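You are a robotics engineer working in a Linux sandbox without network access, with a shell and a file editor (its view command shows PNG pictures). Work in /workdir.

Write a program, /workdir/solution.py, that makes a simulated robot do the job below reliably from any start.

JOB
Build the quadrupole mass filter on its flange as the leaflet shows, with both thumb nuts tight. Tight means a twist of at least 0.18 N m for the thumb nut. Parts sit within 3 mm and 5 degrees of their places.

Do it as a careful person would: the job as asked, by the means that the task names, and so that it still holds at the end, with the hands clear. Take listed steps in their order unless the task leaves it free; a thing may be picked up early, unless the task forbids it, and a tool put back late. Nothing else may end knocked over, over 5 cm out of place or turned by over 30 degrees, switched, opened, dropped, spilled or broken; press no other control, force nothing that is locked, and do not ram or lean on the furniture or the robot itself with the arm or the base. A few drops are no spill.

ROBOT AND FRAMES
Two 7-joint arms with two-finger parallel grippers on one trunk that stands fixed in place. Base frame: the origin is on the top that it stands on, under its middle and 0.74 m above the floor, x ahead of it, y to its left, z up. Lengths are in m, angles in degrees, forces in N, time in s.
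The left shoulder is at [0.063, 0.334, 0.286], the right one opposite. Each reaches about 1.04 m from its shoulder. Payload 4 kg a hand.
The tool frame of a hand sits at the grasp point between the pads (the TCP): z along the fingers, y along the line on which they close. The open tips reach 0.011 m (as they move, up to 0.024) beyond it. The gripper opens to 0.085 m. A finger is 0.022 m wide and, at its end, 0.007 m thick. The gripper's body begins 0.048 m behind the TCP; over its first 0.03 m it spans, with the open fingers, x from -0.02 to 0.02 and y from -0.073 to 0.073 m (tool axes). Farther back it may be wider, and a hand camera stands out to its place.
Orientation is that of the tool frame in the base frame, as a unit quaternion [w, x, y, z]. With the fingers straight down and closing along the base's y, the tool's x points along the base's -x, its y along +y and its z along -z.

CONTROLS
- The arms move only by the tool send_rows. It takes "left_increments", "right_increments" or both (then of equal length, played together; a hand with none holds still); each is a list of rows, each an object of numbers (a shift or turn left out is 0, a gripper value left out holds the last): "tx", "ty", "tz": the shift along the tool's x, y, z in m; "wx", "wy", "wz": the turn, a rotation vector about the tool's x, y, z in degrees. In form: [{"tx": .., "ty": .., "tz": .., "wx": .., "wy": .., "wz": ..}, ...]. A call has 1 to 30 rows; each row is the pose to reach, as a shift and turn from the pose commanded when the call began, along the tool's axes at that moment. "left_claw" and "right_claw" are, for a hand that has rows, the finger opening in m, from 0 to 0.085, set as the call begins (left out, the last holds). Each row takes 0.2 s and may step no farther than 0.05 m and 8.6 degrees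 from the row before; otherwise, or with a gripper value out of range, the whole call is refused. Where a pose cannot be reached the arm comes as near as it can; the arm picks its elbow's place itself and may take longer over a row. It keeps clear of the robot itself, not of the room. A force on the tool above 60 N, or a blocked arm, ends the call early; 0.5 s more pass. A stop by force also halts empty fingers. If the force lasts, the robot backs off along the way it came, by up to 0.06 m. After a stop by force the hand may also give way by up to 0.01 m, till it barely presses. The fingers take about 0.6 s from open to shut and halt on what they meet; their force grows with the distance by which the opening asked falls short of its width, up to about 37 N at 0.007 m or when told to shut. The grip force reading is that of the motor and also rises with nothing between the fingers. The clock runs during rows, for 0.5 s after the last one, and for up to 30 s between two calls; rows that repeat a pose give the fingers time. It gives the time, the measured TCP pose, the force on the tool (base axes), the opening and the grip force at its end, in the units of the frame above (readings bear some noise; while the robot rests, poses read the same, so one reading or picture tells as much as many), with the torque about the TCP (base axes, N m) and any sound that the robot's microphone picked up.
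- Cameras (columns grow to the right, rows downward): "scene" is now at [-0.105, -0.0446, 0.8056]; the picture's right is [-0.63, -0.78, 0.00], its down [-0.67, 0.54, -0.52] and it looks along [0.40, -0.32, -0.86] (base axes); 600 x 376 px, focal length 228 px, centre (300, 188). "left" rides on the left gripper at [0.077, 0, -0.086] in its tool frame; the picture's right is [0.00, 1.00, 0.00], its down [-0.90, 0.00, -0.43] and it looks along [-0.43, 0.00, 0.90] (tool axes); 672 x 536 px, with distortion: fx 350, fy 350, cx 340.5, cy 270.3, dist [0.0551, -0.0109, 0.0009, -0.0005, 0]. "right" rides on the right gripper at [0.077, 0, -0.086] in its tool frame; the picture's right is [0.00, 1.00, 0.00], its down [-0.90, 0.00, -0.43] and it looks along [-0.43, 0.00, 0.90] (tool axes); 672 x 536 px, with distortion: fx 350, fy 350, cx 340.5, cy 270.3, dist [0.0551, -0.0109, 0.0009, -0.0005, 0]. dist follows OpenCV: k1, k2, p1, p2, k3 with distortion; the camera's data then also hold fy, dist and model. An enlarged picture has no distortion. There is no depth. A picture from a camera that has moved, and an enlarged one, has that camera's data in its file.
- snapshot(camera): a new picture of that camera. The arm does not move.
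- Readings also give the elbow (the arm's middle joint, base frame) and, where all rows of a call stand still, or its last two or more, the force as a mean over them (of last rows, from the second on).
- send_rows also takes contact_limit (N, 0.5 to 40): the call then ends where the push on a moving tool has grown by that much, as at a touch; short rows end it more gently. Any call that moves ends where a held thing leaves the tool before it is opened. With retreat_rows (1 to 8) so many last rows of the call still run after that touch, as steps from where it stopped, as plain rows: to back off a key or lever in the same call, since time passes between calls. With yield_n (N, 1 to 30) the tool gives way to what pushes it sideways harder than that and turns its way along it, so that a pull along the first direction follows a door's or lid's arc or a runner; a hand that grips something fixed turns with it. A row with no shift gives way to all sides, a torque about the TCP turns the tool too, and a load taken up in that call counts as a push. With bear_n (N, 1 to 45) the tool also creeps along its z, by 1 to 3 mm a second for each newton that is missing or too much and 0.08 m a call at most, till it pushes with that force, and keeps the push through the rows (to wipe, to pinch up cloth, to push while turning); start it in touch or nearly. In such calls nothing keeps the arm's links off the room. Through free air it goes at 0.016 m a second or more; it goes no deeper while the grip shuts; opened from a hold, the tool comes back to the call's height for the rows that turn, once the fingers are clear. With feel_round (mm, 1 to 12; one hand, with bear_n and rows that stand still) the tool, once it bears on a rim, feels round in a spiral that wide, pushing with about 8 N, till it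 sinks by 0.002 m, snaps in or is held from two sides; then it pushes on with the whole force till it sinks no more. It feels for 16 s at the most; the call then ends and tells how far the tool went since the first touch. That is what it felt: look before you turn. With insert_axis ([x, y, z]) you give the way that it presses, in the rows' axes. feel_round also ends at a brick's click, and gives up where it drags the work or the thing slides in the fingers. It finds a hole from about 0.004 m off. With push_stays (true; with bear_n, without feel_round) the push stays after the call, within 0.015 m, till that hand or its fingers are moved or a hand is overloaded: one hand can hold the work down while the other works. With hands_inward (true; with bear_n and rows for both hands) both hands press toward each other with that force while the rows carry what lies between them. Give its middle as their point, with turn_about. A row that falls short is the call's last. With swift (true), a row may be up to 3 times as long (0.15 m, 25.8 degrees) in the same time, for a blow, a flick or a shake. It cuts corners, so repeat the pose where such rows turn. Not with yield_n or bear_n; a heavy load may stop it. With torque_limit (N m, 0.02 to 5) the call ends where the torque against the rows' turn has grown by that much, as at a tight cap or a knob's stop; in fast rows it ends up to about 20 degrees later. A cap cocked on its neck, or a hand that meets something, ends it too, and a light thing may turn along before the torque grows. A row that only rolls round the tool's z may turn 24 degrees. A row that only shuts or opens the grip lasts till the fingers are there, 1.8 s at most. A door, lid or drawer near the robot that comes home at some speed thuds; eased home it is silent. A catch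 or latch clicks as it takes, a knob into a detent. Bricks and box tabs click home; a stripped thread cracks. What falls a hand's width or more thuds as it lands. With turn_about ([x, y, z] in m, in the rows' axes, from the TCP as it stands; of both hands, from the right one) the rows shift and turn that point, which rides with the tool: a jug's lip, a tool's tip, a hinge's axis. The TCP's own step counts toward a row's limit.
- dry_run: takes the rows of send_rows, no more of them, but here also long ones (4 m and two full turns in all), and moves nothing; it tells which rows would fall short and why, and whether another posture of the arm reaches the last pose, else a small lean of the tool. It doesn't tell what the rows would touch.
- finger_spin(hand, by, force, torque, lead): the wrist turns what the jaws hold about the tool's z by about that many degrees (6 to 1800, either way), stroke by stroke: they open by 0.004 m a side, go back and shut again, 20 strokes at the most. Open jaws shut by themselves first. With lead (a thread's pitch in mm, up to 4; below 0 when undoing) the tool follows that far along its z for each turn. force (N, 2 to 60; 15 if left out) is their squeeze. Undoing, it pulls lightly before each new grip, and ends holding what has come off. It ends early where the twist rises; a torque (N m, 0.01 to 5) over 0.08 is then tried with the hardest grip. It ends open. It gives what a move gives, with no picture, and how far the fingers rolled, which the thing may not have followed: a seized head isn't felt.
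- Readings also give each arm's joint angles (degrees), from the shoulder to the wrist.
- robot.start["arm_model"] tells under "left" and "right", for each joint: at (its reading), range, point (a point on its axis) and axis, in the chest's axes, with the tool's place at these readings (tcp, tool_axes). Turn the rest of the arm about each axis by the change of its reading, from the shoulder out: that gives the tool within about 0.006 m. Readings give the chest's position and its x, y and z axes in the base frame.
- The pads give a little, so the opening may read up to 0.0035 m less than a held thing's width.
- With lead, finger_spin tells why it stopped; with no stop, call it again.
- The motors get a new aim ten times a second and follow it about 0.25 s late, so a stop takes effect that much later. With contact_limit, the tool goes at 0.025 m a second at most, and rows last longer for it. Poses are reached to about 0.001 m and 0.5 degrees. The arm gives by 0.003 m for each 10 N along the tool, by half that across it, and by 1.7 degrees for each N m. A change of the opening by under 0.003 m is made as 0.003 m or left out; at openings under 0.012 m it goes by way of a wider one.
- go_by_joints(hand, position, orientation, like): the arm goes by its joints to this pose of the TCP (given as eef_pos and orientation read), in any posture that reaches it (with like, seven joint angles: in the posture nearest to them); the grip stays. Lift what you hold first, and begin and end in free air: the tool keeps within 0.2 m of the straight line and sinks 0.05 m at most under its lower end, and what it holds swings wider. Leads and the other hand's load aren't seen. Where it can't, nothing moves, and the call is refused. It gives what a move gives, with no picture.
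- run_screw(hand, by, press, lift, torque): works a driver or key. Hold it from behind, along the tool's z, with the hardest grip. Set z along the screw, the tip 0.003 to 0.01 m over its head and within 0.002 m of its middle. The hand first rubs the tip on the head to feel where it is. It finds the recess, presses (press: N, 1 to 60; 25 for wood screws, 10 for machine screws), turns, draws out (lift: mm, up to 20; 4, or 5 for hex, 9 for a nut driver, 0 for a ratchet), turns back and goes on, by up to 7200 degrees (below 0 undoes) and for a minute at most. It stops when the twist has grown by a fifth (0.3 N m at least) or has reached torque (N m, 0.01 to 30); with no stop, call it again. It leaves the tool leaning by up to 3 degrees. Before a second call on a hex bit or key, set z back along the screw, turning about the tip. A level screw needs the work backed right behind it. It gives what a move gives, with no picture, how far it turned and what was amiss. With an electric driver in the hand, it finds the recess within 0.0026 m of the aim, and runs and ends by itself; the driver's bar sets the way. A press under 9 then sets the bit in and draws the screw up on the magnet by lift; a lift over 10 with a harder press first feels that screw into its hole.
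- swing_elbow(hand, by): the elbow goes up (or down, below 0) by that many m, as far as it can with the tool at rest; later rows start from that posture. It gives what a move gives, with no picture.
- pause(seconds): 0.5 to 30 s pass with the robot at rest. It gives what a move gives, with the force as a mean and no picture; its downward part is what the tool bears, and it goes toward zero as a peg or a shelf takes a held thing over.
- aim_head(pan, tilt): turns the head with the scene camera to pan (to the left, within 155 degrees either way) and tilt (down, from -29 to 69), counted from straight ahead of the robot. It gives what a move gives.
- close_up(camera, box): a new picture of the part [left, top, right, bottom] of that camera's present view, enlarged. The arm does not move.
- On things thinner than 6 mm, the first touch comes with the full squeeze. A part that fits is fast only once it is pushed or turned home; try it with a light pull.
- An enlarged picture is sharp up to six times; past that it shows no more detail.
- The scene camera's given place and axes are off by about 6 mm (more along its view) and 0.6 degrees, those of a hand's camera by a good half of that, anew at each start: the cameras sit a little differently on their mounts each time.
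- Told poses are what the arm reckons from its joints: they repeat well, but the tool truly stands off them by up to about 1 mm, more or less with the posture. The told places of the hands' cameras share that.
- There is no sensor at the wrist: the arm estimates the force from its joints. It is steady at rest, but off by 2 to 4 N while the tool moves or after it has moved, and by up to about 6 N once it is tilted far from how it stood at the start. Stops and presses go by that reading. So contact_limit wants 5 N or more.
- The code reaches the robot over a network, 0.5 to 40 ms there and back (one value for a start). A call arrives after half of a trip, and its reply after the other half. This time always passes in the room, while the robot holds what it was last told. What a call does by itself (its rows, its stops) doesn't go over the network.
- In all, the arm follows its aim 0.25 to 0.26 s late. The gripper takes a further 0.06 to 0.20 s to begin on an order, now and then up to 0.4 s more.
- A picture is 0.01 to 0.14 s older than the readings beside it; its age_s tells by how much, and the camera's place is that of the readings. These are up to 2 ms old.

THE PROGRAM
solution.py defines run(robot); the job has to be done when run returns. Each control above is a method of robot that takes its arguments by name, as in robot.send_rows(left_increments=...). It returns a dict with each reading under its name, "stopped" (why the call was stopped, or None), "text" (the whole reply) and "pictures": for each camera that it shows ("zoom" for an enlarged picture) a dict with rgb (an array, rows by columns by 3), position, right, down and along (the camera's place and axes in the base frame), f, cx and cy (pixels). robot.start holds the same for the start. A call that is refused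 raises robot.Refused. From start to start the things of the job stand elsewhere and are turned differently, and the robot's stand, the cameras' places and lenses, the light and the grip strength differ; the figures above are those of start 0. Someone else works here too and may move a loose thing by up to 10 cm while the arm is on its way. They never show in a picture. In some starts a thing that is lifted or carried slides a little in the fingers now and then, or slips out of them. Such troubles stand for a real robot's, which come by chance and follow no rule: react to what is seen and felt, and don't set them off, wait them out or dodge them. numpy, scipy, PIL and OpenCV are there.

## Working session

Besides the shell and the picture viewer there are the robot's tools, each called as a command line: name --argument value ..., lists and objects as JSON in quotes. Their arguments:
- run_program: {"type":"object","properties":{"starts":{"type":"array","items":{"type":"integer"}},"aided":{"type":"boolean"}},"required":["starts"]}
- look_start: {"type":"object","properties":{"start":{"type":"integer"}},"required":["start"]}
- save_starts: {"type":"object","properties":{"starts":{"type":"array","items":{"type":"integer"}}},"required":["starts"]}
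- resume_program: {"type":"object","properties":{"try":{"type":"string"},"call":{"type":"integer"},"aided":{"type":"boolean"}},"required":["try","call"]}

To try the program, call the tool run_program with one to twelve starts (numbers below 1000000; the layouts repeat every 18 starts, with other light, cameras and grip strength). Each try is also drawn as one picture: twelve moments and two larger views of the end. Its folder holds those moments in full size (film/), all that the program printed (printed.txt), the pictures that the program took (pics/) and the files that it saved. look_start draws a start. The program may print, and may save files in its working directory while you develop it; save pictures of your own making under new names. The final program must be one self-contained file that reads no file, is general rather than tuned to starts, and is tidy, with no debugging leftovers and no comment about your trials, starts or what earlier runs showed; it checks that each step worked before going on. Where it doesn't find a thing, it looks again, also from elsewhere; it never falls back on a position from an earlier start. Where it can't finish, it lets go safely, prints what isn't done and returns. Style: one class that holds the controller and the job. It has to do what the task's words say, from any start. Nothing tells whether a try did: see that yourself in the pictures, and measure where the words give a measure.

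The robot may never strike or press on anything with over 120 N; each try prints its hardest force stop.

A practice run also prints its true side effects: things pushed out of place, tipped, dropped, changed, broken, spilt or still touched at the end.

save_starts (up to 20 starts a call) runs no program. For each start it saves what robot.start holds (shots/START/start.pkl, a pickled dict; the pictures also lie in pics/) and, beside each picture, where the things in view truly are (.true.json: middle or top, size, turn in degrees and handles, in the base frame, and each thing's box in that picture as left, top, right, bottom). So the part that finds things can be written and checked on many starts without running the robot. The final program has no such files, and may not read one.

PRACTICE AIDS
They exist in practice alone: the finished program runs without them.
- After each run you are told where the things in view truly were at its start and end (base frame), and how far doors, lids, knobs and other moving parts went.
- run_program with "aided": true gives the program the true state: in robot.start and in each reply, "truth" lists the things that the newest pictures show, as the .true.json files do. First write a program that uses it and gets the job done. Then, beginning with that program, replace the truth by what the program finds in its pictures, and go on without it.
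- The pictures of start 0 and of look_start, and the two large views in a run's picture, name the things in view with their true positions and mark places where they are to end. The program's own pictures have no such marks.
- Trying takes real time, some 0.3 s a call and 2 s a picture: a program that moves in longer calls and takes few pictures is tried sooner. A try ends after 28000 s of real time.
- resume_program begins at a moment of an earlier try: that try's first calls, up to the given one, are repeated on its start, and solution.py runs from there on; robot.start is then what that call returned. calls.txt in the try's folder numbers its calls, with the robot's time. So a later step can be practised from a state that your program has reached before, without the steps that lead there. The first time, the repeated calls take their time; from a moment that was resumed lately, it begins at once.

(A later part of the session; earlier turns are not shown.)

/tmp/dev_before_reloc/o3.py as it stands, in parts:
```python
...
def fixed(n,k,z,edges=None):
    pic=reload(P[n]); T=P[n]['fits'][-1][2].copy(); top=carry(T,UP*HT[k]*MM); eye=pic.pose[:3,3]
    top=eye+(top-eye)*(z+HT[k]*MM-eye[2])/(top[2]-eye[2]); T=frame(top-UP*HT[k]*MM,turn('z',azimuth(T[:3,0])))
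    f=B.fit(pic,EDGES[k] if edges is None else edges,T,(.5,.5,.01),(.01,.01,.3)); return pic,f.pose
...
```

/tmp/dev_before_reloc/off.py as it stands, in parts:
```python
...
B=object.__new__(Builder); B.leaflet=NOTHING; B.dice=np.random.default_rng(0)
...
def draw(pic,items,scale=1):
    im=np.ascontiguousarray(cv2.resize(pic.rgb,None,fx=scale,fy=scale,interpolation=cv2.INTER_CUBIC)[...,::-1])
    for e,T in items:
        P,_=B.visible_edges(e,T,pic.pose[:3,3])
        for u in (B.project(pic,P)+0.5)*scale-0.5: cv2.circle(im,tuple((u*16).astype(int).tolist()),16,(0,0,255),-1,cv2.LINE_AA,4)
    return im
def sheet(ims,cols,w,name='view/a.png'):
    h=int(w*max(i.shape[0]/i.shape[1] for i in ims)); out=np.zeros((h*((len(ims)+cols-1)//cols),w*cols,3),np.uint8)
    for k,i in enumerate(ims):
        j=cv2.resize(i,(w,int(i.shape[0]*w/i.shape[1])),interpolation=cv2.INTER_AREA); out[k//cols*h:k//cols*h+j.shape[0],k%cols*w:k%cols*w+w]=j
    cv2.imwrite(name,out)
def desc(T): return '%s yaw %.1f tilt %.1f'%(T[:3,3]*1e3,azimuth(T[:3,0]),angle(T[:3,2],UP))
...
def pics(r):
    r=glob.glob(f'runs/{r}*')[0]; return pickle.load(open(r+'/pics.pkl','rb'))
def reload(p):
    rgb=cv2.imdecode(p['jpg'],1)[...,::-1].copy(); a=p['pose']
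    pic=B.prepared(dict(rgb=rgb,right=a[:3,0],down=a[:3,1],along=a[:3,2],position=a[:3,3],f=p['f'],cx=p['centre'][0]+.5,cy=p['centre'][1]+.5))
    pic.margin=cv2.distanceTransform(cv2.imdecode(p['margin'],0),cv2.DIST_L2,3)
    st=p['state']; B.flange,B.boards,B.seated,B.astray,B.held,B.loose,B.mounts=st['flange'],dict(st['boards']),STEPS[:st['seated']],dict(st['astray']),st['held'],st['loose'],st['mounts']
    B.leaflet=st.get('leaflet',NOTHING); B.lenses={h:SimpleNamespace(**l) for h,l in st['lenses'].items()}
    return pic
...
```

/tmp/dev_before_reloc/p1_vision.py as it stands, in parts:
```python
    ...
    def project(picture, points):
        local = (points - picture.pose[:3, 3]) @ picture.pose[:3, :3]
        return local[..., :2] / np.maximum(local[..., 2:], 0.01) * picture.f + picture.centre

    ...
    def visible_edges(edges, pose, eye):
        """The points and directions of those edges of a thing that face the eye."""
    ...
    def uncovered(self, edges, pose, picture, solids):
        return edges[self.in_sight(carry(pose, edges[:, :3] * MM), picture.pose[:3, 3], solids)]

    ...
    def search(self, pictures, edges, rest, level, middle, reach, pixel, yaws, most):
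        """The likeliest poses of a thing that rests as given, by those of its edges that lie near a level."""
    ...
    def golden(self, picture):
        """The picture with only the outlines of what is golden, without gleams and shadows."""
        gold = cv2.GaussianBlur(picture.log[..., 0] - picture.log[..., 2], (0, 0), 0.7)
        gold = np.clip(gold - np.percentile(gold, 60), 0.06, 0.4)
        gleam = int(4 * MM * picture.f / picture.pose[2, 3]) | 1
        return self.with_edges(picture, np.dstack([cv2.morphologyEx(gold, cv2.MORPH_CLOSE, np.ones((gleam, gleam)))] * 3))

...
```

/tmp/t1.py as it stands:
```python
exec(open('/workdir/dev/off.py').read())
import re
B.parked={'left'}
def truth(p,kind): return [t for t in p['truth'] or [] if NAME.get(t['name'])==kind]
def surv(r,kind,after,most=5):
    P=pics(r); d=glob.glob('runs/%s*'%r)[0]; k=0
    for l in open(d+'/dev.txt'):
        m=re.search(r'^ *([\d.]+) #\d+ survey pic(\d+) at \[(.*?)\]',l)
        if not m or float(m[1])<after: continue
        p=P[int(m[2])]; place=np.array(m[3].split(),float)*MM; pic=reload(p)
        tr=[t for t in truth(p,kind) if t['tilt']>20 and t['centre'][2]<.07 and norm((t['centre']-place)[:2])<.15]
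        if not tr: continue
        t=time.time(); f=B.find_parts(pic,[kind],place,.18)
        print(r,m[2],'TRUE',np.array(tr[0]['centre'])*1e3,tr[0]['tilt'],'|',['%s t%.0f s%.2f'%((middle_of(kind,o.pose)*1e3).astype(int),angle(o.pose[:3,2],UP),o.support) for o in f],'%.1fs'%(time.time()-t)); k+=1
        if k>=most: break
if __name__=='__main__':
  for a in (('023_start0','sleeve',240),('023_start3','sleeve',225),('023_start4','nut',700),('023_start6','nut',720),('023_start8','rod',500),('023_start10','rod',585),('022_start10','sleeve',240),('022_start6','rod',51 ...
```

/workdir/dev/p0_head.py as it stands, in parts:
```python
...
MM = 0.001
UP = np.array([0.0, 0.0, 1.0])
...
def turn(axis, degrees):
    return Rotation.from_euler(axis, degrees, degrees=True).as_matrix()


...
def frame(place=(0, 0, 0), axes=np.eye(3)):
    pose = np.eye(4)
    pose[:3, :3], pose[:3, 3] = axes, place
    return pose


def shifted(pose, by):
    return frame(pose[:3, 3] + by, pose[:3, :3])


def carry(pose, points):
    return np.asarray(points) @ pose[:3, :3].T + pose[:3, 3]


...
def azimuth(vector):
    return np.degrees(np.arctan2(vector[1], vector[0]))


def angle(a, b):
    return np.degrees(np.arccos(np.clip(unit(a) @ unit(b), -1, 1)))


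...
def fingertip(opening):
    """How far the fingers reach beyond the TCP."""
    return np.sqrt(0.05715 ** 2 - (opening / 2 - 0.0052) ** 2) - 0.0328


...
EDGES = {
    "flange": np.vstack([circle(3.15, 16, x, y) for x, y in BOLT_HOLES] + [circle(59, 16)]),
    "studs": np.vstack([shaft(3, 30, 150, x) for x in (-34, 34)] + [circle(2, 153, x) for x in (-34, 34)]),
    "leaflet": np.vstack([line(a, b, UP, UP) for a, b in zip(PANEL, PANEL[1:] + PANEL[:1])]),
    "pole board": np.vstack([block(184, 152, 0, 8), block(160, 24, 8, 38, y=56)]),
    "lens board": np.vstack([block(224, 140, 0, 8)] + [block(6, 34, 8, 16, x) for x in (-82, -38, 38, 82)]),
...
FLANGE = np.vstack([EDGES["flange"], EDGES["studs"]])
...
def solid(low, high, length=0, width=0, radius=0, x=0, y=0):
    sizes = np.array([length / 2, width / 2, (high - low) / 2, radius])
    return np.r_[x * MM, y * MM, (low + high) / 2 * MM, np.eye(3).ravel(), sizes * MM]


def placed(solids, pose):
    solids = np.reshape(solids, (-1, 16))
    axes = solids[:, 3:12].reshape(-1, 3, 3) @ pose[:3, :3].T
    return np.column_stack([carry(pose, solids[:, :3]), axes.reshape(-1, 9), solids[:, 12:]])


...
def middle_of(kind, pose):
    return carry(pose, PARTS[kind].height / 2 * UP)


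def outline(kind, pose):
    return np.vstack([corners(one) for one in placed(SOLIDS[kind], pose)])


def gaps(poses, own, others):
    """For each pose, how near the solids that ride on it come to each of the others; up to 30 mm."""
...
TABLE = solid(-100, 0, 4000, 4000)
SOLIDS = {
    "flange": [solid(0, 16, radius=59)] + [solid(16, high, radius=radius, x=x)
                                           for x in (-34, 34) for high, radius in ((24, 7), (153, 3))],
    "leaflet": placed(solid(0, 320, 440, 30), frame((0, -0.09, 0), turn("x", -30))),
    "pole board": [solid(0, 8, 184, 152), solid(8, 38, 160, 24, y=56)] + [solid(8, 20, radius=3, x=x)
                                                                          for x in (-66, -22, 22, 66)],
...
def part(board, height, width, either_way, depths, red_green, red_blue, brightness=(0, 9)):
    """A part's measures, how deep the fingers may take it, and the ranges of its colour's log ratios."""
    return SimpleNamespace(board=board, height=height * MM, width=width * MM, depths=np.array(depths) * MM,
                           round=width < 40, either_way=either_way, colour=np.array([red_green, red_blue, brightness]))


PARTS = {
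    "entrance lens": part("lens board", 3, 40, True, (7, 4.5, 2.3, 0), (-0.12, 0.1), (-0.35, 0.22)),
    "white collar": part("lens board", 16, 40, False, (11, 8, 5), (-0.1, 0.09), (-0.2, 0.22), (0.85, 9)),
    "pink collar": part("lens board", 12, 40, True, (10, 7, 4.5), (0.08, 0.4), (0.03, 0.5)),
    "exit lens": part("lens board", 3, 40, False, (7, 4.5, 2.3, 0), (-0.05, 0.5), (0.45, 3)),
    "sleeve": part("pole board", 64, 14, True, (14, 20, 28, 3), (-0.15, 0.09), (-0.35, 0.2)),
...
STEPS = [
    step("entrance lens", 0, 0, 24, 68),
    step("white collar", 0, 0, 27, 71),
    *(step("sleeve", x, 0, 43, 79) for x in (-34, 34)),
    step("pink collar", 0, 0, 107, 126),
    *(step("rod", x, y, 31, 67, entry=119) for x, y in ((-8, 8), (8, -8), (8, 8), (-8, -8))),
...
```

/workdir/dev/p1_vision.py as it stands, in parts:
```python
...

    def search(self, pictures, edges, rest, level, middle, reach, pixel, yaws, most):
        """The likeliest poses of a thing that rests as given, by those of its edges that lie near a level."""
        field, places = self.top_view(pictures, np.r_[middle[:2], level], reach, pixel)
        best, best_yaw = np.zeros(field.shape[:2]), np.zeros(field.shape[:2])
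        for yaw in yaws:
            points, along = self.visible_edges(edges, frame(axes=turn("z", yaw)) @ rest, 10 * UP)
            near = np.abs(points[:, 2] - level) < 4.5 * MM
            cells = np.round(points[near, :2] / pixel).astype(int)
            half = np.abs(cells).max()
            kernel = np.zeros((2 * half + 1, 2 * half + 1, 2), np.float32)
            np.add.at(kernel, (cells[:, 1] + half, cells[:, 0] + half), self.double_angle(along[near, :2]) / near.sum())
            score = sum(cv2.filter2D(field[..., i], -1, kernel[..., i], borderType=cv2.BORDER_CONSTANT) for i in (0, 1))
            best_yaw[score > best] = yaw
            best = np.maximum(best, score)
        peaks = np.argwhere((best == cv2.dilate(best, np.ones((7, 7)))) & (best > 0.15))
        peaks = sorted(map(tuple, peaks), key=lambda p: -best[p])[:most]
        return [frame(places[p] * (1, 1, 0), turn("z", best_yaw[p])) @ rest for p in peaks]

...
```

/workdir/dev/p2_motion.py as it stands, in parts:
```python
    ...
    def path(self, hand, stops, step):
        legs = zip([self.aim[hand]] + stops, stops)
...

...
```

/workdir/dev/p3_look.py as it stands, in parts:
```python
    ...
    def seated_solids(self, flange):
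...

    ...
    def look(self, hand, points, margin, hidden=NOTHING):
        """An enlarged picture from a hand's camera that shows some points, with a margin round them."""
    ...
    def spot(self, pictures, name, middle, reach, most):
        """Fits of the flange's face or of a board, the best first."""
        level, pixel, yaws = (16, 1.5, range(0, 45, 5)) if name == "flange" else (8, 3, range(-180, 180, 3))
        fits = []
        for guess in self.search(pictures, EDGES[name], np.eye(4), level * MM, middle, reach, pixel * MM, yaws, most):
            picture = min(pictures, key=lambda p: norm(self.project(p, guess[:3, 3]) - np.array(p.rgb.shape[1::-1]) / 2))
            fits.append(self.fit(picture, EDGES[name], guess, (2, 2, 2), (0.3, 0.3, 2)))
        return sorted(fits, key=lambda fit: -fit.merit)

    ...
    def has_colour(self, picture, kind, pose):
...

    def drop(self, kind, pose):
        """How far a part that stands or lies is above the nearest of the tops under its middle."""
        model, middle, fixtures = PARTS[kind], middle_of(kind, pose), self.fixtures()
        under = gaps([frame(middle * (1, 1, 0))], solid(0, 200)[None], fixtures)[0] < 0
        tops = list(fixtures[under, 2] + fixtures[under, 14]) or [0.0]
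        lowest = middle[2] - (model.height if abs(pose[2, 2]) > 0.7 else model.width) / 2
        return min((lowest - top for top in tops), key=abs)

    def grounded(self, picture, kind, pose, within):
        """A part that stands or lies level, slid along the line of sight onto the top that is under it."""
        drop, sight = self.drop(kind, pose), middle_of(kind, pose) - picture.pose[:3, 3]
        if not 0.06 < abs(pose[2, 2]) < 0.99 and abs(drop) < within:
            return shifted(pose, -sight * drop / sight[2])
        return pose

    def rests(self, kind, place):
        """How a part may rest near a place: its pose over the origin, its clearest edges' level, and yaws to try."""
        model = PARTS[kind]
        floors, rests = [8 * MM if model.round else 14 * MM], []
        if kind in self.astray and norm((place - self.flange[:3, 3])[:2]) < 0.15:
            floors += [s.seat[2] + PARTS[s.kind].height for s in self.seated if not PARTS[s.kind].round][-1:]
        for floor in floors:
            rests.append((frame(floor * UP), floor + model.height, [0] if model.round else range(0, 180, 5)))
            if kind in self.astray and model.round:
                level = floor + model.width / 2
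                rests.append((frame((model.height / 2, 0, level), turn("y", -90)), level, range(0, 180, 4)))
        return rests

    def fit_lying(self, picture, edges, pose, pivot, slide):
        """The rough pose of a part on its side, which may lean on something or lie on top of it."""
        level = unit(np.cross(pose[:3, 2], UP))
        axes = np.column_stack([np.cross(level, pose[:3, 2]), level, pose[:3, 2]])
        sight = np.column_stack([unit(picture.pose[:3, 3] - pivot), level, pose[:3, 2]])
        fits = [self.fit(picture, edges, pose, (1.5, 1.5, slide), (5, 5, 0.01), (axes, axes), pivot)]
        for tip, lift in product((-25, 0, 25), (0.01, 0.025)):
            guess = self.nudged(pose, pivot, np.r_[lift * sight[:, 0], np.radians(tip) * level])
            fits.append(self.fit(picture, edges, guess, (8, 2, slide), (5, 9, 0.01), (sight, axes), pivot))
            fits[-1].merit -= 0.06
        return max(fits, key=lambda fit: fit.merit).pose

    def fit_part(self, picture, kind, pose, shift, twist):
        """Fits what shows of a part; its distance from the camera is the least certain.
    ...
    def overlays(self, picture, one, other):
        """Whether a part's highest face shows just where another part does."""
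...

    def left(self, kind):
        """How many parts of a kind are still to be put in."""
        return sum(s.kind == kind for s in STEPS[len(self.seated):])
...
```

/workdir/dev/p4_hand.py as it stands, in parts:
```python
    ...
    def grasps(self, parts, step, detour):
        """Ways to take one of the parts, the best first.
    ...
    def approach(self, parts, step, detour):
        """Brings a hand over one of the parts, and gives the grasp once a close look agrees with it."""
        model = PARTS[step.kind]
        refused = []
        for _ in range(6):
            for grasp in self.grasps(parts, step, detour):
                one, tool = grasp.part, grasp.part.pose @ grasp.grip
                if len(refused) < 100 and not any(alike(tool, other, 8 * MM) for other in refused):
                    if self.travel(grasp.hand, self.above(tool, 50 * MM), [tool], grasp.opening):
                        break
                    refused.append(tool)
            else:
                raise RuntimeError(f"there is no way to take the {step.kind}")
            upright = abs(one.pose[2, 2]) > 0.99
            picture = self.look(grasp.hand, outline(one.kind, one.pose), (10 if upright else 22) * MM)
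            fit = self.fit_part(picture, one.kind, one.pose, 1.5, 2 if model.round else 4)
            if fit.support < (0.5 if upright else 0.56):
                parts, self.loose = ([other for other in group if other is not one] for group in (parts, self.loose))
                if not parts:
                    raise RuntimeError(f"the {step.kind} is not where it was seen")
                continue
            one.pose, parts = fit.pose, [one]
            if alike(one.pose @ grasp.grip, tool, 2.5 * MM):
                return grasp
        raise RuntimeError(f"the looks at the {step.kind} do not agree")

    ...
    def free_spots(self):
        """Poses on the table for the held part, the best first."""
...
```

View /workdir/view/a.png

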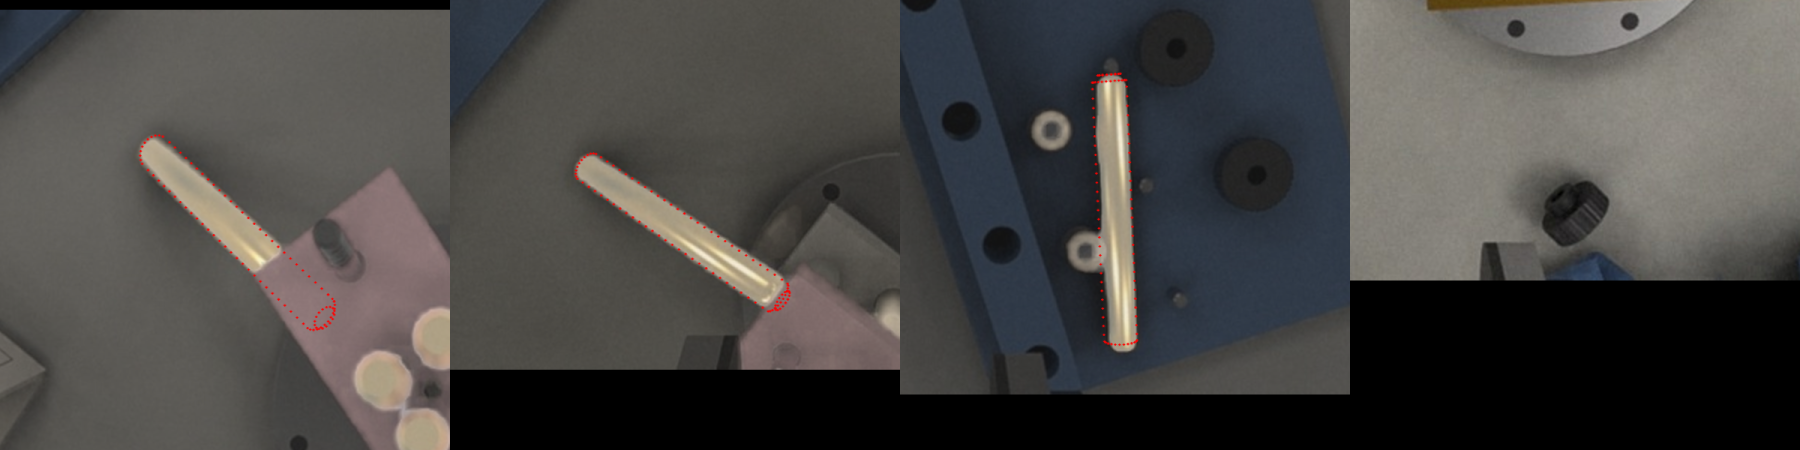

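```bash
cd /workdir; cat > /tmp/e.py <<'E'
import sys; sys.path.insert(0,'/workdir/dev'); from ed import *
sub('p3','drop','''    def drop(self, kind, pose):
        """How far a part is above the nearest of the tops under its middle or, if it leans, under its lower end."""
        model, middle, fixtures = PARTS[kind], middle_of(kind, pose), self.fixtures()
        steep = abs(pose[2, 2])
        foot = middle - pose[:3, 2] * np.sign(pose[2, 2]) * model.height / 2 * (steep > 0.06)
        under = gaps([frame(foot * (1, 1, 0))], solid(0, 200)[None], fixtures)[0] < 0
        tops = list(fixtures[under, 2] + fixtures[under, 14]) or [0.0]
        lowest = middle[2] - (model.height * steep + model.width * norm(pose[:2, 2]) * (steep < 0.99)) / 2
        return min((lowest - top for top in tops), key=abs)
''')
sub('p3','grounded','''    def grounded(self, picture, kind, pose, within):
        """A part slid along the line of sight onto the top that is under it, if that is near enough."""
        drop, sight = self.drop(kind, pose), middle_of(kind, pose) - picture.pose[:3, 3]
        return shifted(pose, -sight * drop / sight[2]) if -4 * within < drop < within else pose
''')
sub('p3','rests','''    def rests(self, kind, place):
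        """How a part may rest near a place: its pose over the origin, and how to search for it so."""
        model = PARTS[kind]
        floors, half = [8 * MM if model.round else 14 * MM], model.width / 2
        if kind in self.astray and norm((place - self.flange[:3, 3])[:2]) < 0.15:
            floors += [s.seat[2] + PARTS[s.kind].height for s in self.seated if not PARTS[s.kind].round][-1:]
        for floor in floors:
            pixel, yaws = (0.7 * MM, [0]) if model.round else (1.5 * MM, range(0, 180, 5))
            yield frame(floor * UP), dict(level=floor + model.height, pixel=pixel, yaws=yaws)
            if kind in self.astray and model.round:
                yaws = range(0, 180, 4) if model.either_way else range(0, 360, 8)
                yield (frame((model.height / 2, 0, floor + half), turn("y", -90)),
                       dict(level=floor + 1.5 * half, band=0.6 * half, pixel=half / 9, yaws=yaws))

    def masked(self, picture):
        """The picture without the edges of the flange, of the parts on it and of the boards."""
        things = [(FLANGE, self.flange)] + [(EDGES[name], pose) for name, pose in self.boards.items()]
        things += [(EDGES[s.kind], self.flange @ frame(s.seat)) for s in self.seated]
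        clear, solids = (picture.margin > 0).astype(np.uint8), self.seated_solids(self.flange)
        for edges, pose in things:
            points, along = self.visible_edges(self.uncovered(edges, pose, picture, solids), pose, picture.pose[:3, 3])
            strokes = self.project(picture, np.stack([points - 3 * MM * along, points + 3 * MM * along], axis=1))
            cv2.polylines(clear, list(strokes.round().astype(np.int32)), False, 0)
        return SimpleNamespace(**{**vars(picture), "margin": cv2.distanceTransform(clear, cv2.DIST_L2, 3)})
''')
ed('p1','def search(self, pictures, edges, rest, level, middle, reach, pixel, yaws, most):','def search(self, pictures, edges, rest, middle, reach, most, level, pixel, yaws, band=4.5 * MM):')
ed('p1','- level) < 4.5 * MM','- level) < band')
ed('p3','self.search(pictures, EDGES[name], np.eye(4), level * MM, middle, reach, pixel * MM, yaws, most)','self.search(pictures, EDGES[name], np.eye(4), middle, reach, most, level * MM, pixel * MM, yaws)')
sub('p3','find_parts','''    def sightings(self, picture, kind, middle, reach):
        """The fits of all that looks like a part of a kind."""
        model, astray = PARTS[kind], kind in self.astray
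        picture = self.masked(picture) if astray else picture
        for rest, how in self.rests(kind, middle):
            shown, (shift, twist, least) = picture, (1.2, 1.5, 0.42) if model.round else (2, 10, 0.55)
            if kind == "rod" and rest[2, 2] < 0.7:
                shown, least = self.golden(picture), 0.33
            guesses = [self.grounded(picture, kind, guess, 10 * MM * (astray and model.round))
                       for guess in self.search([shown], EDGES[kind], rest, middle, reach, 40, **how)
                       if self.has_colour(picture, kind, guess) and abs(self.drop(kind, guess)) < 40 * MM]
            for guess in guesses[:self.left(kind) + 3]:
                fit = self.fit_part(shown, kind, guess, shift, twist)
                if fit.support > least and self.has_colour(picture, kind, fit.pose):
                    yield SimpleNamespace(kind=kind, **vars(fit))

    def find_parts(self, picture, kinds, middle, reach):
        """The parts of these kinds that show in a picture; where two fits overlap, the better founded one."""
        found = [one for kind in kinds for one in self.sightings(picture, kind, middle, reach)]
        kept, taken = [], np.vstack([TABLE, self.seated_solids(self.flange)])
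        for one in sorted(found, key=lambda one: -one.evidence):
            free = gaps([one.pose], np.array(SOLIDS[one.kind]), taken).min() > -8 * MM
            if free and sum(other.kind == one.kind for other in kept) < self.left(one.kind) and not any(
                    self.overlays(picture, one, other) for other in kept):
                kept.append(one)
                taken = np.vstack([taken, placed(SOLIDS[one.kind], one.pose)])
        return kept
''')
E
python3 /tmp/e.py; python3 /tmp/t1.py
```

```text
023_start0 42 TRUE [ 619. -227.   30.] 90 | ['[ 618 -226   30] t84 s0.68'] 3.8s
023_start0 43 TRUE [ 619. -227.   30.] 90 | ['[ 619 -226   28] t92 s0.63'] 3.8s
023_start0 45 TRUE [ 619. -227.   30.] 90 | ['[ 619 -226   28] t94 s0.70'] 3.7s
023_start0 46 TRUE [ 619. -227.   30.] 90 | ['[ 618 -227   28] t92 s0.69'] 3.7s
023_start3 38 TRUE [ 624. -205.   15.] 90 | ['[ 624 -204   17] t85 s0.87'] 3.6s
023_start3 39 TRUE [ 624. -205.   15.] 90 | ['[ 624 -204   18] t85 s0.80'] 3.6s
023_start3 40 TRUE [ 624. -205.   15.] 90 | ['[ 624 -204   17] t86 s0.93'] 3.6s
023_start3 41 TRUE [ 624. -205.   15.] 90 | ['[ 624 -204   16] t92 s0.88'] 3.5s
023_start4 133 TRUE [ 697. -206.   16.] 180 | ['[ 696 -205   15] t180 s0.69'] 0.7s
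023_start4 135 TRUE [ 696. -205.   16.] 180 | ['[ 695 -205   15] t180 s0.66'] 0.8s
023_start4 137 TRUE [ 696. -205.   16.] 180 | ['[ 695 -205   15] t180 s0.74'] 0.8s
023_start4 138 TRUE [ 696. -205.   16.] 180 | ['[ 695 -205   15] t179 s0.73'] 0.7s
023_start6 141 TRUE [482. -70.  12.] 90 | ['[ 390 -210    7] t0 s0.62'] 1.6s
023_start6 142 TRUE [482. -70.  12.] 90 | ['[481 -69  12] t89 s0.58'] 2.4s
023_start6 145 TRUE [482. -70.  12.] 90 | ['[ 388 -186    7] t0 s0.54'] 1.3s
023_start6 147 TRUE [482. -70.  12.] 90 | ['[497 -43  21] t108 s0.47'] 2.5s
023_start8 82 TRUE [ 467. -166.   27.] 62 | ['[ 469 -166   32] t57 s0.76'] 4.1s
023_start8 84 TRUE [ 467. -166.   27.] 62 | ['[ 470 -164   32] t56 s0.76'] 4.8s
023_start8 86 TRUE [ 467. -166.   27.] 62 | ['[ 468 -164   30] t60 s0.76'] 4.8s
023_start8 88 TRUE [ 467. -166.   27.] 62 | ['[ 468 -166   30] t60 s0.89'] 3.1s
023_start10 112 TRUE [ 465. -167.   28.] 61 | ['[ 465 -165   26] t65 s0.79'] 2.4s
023_start10 114 TRUE [ 465. -167.   28.] 61 | ['[ 462 -166   28] t70 s0.84'] 2.3s
023_start10 118 TRUE [ 465. -167.   28.] 61 | ['[ 470 -165   34] t53 s0.93'] 2.4s
023_start10 120 TRUE [ 465. -167.   28.] 61 | ['[ 470 -165   33] t55 s0.90'] 1.6s
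022_start10 38 TRUE [ 530. -188.   11.] 99 | ['[ 528 -187   24] t112 s0.78', '[ 540 -146    7] t91 s0.61'] 5.1s
022_start10 45 TRUE [ 530. -188.   11.] 99 | ['[ 531 -187   17] t111 s0.81', '[ 518 -182   17] t70 s0.43'] 4.9s
022_start10 52 TRUE [ 530. -188.   11.] 99 | ['[ 531 -187   17] t110 s0.72'] 5.1s
022_start10 59 TRUE [ 530. -188.   11.] 99 | ['[ 535 -187    7] t91 s0.60'] 6.3s
022_start6 85 TRUE [ 731. -212.   14.] 90 | ['[ 734 -206   28] t72 s0.42'] 3.3s
022_start6 86 TRUE [ 731. -212.   14.] 90 | ['[ 734 -209   16] t87 s0.39'] 3.2s
022_start6 87 TRUE [ 731. -212.   14.] 90 | ['[ 729 -211   13] t90 s0.44'] 3.1s
022_start6 88 TRUE [ 731. -212.   14.] 90 | ['[ 729 -211   13] t89 s0.41'] 2.7s
```

```bash
cd /workdir; cat > /tmp/e.py <<'E'
import sys; sys.path.insert(0,'/workdir/dev'); from ed import *
ed('p3','''        kept, taken = [], np.vstack([TABLE, self.seated_solids(self.flange)])
''','''        kept, taken = [], np.vstack([TABLE, placed(SOLIDS["flange"][0], self.flange), self.seated_solids(self.flange)])
''')
E
python3 /tmp/e.py; cat > /tmp/a.py <<'E'
exec(open('/workdir/dev/off.py').read())
ims=[]; kind='nut'
for n in (141,145,147,213):
    p=pics('023_start6')[n]; pic=reload(p); place=np.r_[.482,-.07,.012]
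    rest,how=list(B.rests(kind,place))[1]; sh=B.masked(pic)
    g=B.search([sh],EDGES[kind],rest,place,.18,40,**how); it=[]
    print(n,B.project(pic,place),[ (k,(middle_of(kind,x)*1e3).astype(int).tolist(),round(azimuth(x[:3,2])),bool(B.has_colour(pic,kind,x))) for k,x in enumerate(g) if norm((middle_of(kind,x)-place)[:2])<.02][:5])
    for x in [x for x in g if norm((middle_of(kind,x)-place)[:2])<.02][:3]:
        x=B.grounded(pic,kind,x,.01); f=B.fit_part(sh,kind,x,1.2,1.5); print('   ',middle_of(kind,f.pose)*1e3,'t%.0f s%.2f'%(angle(f.pose[:3,2],UP),f.support),B.has_colour(pic,kind,f.pose)); it.append((EDGES[kind],f.pose))
    im=draw(pic,it[:1],4); u=(B.project(pic,place)*4).astype(int); im=cv2.copyMakeBorder(im,300,300,300,300,0); ims.append(im[u[1]:u[1]+600,u[0]:u[0]+600])
sheet(ims,4,400)
E
python3 /tmp/a.py
```

```text
141 [191.33 118.76] [(39, [484, -67, 20], 140, True)]
    [482.08 -69.93  12.51] t90 s0.55 True
145 [380.69 -42.36] []
147 [352.15  50.99] [(35, [484, -67, 20], 140, True)]
    [481.97 -70.15  12.53] t90 s0.54 True
213 [155.03 317.63] []Traceback (most recent call last):
  File "/tmp/a.py", line 11, in <module>
    sheet(ims,4,400)
    ~~~~~^^^^^^^^^^^
  File "<string>", line 18, in sheet
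cv2.error: OpenCV(4.12.0) /io/opencv/modules/imgproc/src/resize.cpp:4208: error: (-215:Assertion failed) !ssize.empty() in function 'resize'
```

View /workdir/view/a.png

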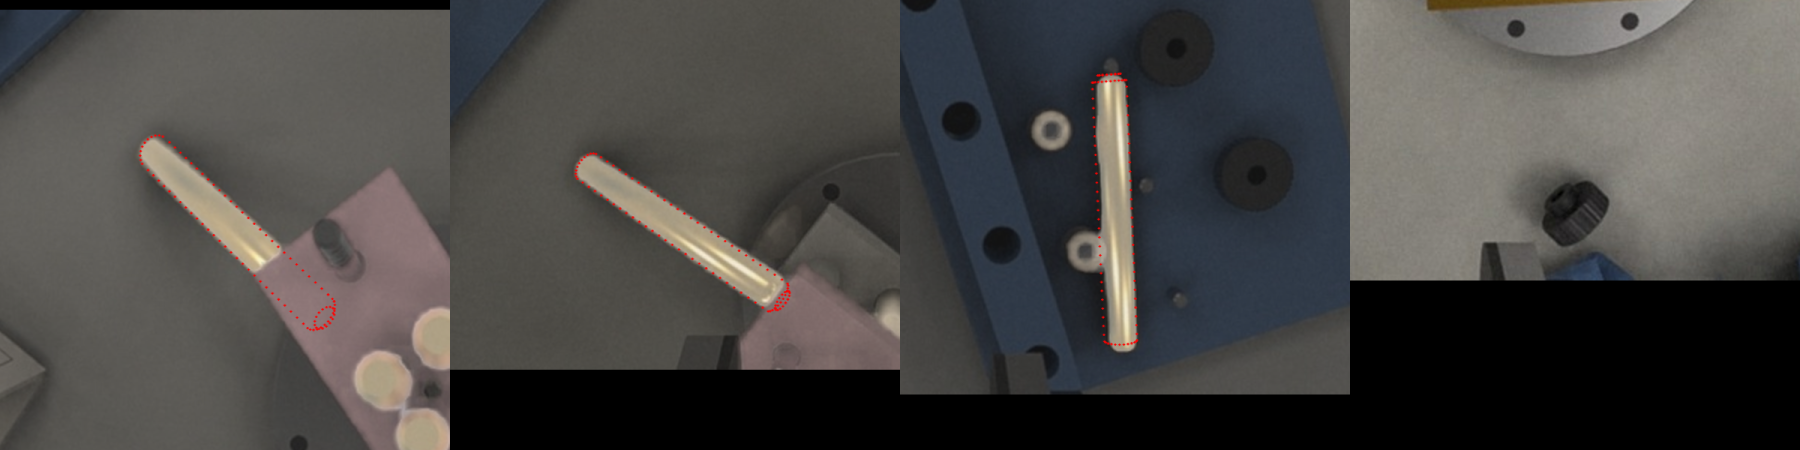

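```bash
cd /workdir; cat > /tmp/e.py <<'E'
import sys; sys.path.insert(0,'/workdir/dev'); from ed import *
ed('p3','rest, middle, reach, 40, **how)','rest, middle, reach, 200 if astray else 40, **how)')
ed('p3','guesses[:self.left(kind) + 3]','guesses[:self.left(kind) + (6 if astray else 3)]')
ed('p3','''    def masked(self, picture):
        """The picture without the edges of the flange, of the parts on it and of the boards."""
''','''    def masked(self, picture, kind):
        """Where a part of this kind may lie anywhere, the picture without the edges of all that is fixed."""
        if kind not in self.astray:
            return picture
''')
ed('p3','''        model, astray = PARTS[kind], kind in self.astray
        picture = self.masked(picture) if astray else picture
''','''        model, astray, picture = PARTS[kind], kind in self.astray, self.masked(picture, kind)
''')
ed('p4','''            upright = abs(one.pose[2, 2]) > 0.99
            picture = self.look(grasp.hand, outline(one.kind, one.pose), (10 if upright else 22) * MM)
            fit = self.fit_part(picture, one.kind''','''            picture = self.look(grasp.hand, outline(one.kind, one.pose), (10 if one.pose[2, 2] > 0.99 else 22) * MM)
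            fit = self.fit_part(self.masked(picture, one.kind), one.kind''')
ed('p4','(0.5 if upright else 0.56)','0.48')
E
python3 /tmp/e.py; cat > /tmp/t2.py <<'E'
__name__='x'; exec(open('/tmp/t1.py').read())
surv('023_start6','nut',720,12)
# close looks that were rejected before
for r,kind,after in (('023_start0','sleeve',240),('023_start8','rod',500),('023_start10','rod',585)):
    P=pics(r); k=0
    for n,p in enumerate(P):
        if p['time']>after and p['pose'][2,3]<.24 and len(p['fits'])==2:
            pic=reload(p); tr=[t for t in truth(p,kind) if 20<t['tilt']<160]
            o=[o for o in B.loose if o.kind==kind and tr and norm((middle_of(kind,o.pose)-tr[0]['centre'])[:2])<.03]
            if o:
                T=o[0].pose
                for it in range(2):
                    f=B.fit_part(B.masked(pic,kind),kind,T,1.5,2); T=f.pose
                    print(r,n,np.array(tr[0]['centre'])*1e3,tr[0]['tilt'],'from',(middle_of(kind,o[0].pose)*1e3).astype(int),'->',middle_of(kind,f.pose)*1e3,'t%.0f s%.2f'%(angle(f.pose[:3,2],UP),f.support))
                k+=1
                if k>1: break
# grasps
for r,n,kind in (('023_start3',41,'sleeve'),('023_start0',45,'sleeve'),('023_start4',133,'nut'),('023_start6',142,'nut'),('023_start8',88,'rod'),('022_start6',87,'rod'),('022_start8',33,'sleeve')):
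    p=pics(r)[n]; pic=reload(p); t=time.time()
    place=np.r_[pic.pose[:2,3]+pic.pose[:2,2]*(pic.pose[2,3]-.03)/-pic.pose[2,2],.03]
    kinds=[k for k in PARTS if PARTS[k].board==PARTS[kind].board and B.left(k)]
    f=B.find_parts(pic,kinds,place,.18); B.loose=f
    f=[o for o in f if o.kind==kind]
    print(r,n,[(desc(o.pose),round(o.support,2)) for o in f],'%.1fs'%(time.time()-t)); t=time.time()
    st=STEPS[len(B.seated)]
    for k,g in zip(range(11),B.grasps(f[:1],st,5)):
        if k in(0,10):
            T=g.part.pose@g.grip
            print('   ',k,g.hand,'direct',g.direct,'lean %.0f'%angle(g.hold[:3,2],-UP),'tip',carry(g.hold,UP*fingertip(PARTS[kind].width))*1e3,'open %.0f'%(g.opening*1e3),'tool %.0f'%angle(T[:3,2],-UP),'%.1fs'%(time.time()-t))
        if k==0:
            B.held=SimpleNamespace(kind=kind,hand=g.hand,pose=inv(g.hold)); s=B.free_spots(); print('      spots',len(s),[desc(x) for x in s[:1]]); B.held=None
    print('   end %.1fs'%(time.time()-t))
E
python3 /tmp/t2.py
```

```text
023_start6 141 TRUE [482. -70.  12.] 90 | ['[479 -66  12] t88 s0.61'] 8.3s
023_start6 142 TRUE [482. -70.  12.] 90 | ['[481 -69  12] t89 s0.58'] 6.3s
023_start6 145 TRUE [482. -70.  12.] 90 | ['[ 393 -189   19] t101 s0.59'] 4.5s
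023_start6 147 TRUE [482. -70.  12.] 90 | ['[481 -70  12] t90 s0.54'] 6.6s
023_start6 151 TRUE [482. -70.  12.] 90 | ['[482 -69  12] t91 s0.57'] 6.8s
023_start6 153 TRUE [482. -70.  12.] 90 | ['[481 -69  12] t90 s0.56'] 7.6s
023_start6 156 TRUE [482. -70.  12.] 90 | ['[481 -69  12] t90 s0.55'] 6.7s
023_start6 158 TRUE [482. -70.  12.] 90 | ['[479 -66  12] t88 s0.56'] 9.9s
023_start6 160 TRUE [482. -70.  12.] 90 | ['[481 -69  12] t89 s0.59'] 8.4s
023_start6 162 TRUE [482. -70.  12.] 90 | ['[482 -69  12] t90 s0.58'] 7.7s
023_start6 165 TRUE [482. -70.  12.] 90 | ['[477 -66  12] t91 s0.65'] 6.7s
023_start6 167 TRUE [482. -70.  12.] 90 | ['[479 -66  12] t88 s0.62'] 6.1s
023_start0 44 [ 619. -227.   30.] 90 from [ 619 -226   14] -> [ 614.38 -231.     16.32] t87 s0.60
023_start0 44 [ 619. -227.   30.] 90 from [ 619 -226   14] -> [ 614.38 -230.99   16.34] t87 s0.60
023_start0 47 [ 619. -227.   30.] 90 from [ 618 -227   14] -> [ 618.65 -226.56   29.8 ] t91 s0.88
023_start0 47 [ 619. -227.   30.] 90 from [ 618 -227   14] -> [ 618.65 -226.57   29.77] t90 s0.88
023_start8 81 [ 467. -166.   27.] 62 from [ 463 -166    6] -> [ 474.77 -164.96   27.4 ] t64 s0.67
023_start8 81 [ 467. -166.   27.] 62 from [ 463 -166    6] -> [ 472.62 -165.48   28.86] t62 s0.72
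023_start8 83 [ 467. -166.   27.] 62 from [ 463 -167    6] -> [ 466.95 -166.82   25.38] t67 s0.55
023_start8 83 [ 467. -166.   27.] 62 from [ 463 -167    6] -> [ 471.07 -165.92   27.91] t63 s0.69
023_start10 111 [ 465. -167.   28.] 61 from [ 461 -158    6] -> [ 469.42 -162.74    5.57] t112 s0.58
023_start10 111 [ 465. -167.   28.] 61 from [ 461 -158    6] -> [ 471.64 -163.8     9.58] t112 s0.46
023_start10 113 [ 465. -167.   28.] 61 from [ 461 -157    6] -> [ 469.64 -162.64    6.05] t112 s0.52
023_start10 113 [ 465. -167.   28.] 61 from [ 461 -157    6] -> [ 480.33 -161.66    7.89] t125 s0.43
023_start3 41 [('[ 593.34 -200.29   25.62] yaw -16.5 tilt 99.3', np.float64(0.75))] 6.4s
    0 left direct True lean 48 tip [ 0.  0. 50.] open 26 tool 36 2.7s
      spots 33 ['[ 470.56 -309.11    0.  ] yaw 180.0 tilt 0.0']
    10 left direct True lean 48 tip [ 2.  0. 44.] open 26 tool 36 4.6s
   end 4.6s
023_start0 45 [('[ 642.56 -205.74   26.21] yaw 34.8 tilt 87.3', np.float64(0.68))] 6.5s
    0 right direct True lean 36 tip [ 0.  0. 36.] open 26 tool 51 0.2s
      spots 99 ['[ 470.23 -309.74    0.  ] yaw -120.0 tilt 0.0']
    10 right direct True lean 48 tip [ 0.  0. 36.] open 26 tool 41 1.2s
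   end 1.2s
023_start4 133 [('[ 696.31 -205.76   23.03] yaw 0.0 tilt 179.7', np.float64(0.69))] 5.9s
    0 right direct False lean 156 tip [ 0. -0. 10.] open 37 tool 24 5.9s
      spots 22 ['[ 495.77 -316.25   12.8 ] yaw 60.0 tilt 90.0']
    10 right direct False lean 168 tip [ 0. -0. 10.] open 31 tool 12 5.9s
   end 5.9s
023_start6 142 [('[486.9  -75.45  12.5 ] yaw -48.7 tilt 89.0', np.float64(0.59))] 7.5s
    0 right direct True lean 48 tip [0. 0. 5.] open 37 tool 41 0.3s
      spots 310 ['[ 600.46 -279.27    3.17] yaw 180.0 tilt 0.0']
    10 right direct True lean 48 tip [0. 0. 5.] open 37 tool 41 1.8s
   end 1.8s
023_start8 88 [('[ 511.35 -156.39    4.94] yaw 13.1 tilt 55.4', np.float64(0.9))] 4.4s
    0 right direct True lean 48 tip [-2.  0. 68.] open 24 tool 24 24.7s
      spots 101 ['[ 289.7  -310.62    0.  ] yaw 180.0 tilt 0.0']
    10 right direct False lean 48 tip [ 0.  0. 56.] open 24 tool 24 28.4s
   end 28.4s
022_start6 87 [('[ 776.29 -193.65   13.02] yaw 20.6 tilt 89.8', np.float64(0.44))] 4.1s
    0 right direct False lean 90 tip [-2.  0. 79.] open 16 tool 0 5.1s
      spots 94 ['[ 520.6  -309.34    6.  ] yaw 180.0 tilt 90.0']
   end 5.1s
022_start8 33 [('[ 767.89 -148.37    6.99] yaw 132.2 tilt 86.8', np.float64(0.69))] 6.3s
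    0 right direct False lean 90 tip [-2.  0. 36.] open 26 tool 15 3.3s
      spots 79 ['[ 437.52 -310.27    7.  ] yaw 180.0 tilt 90.0']
    10 right direct False lean 90 tip [-2.  0. 61.] open 26 tool 15 3.3s
   end 3.3s
```

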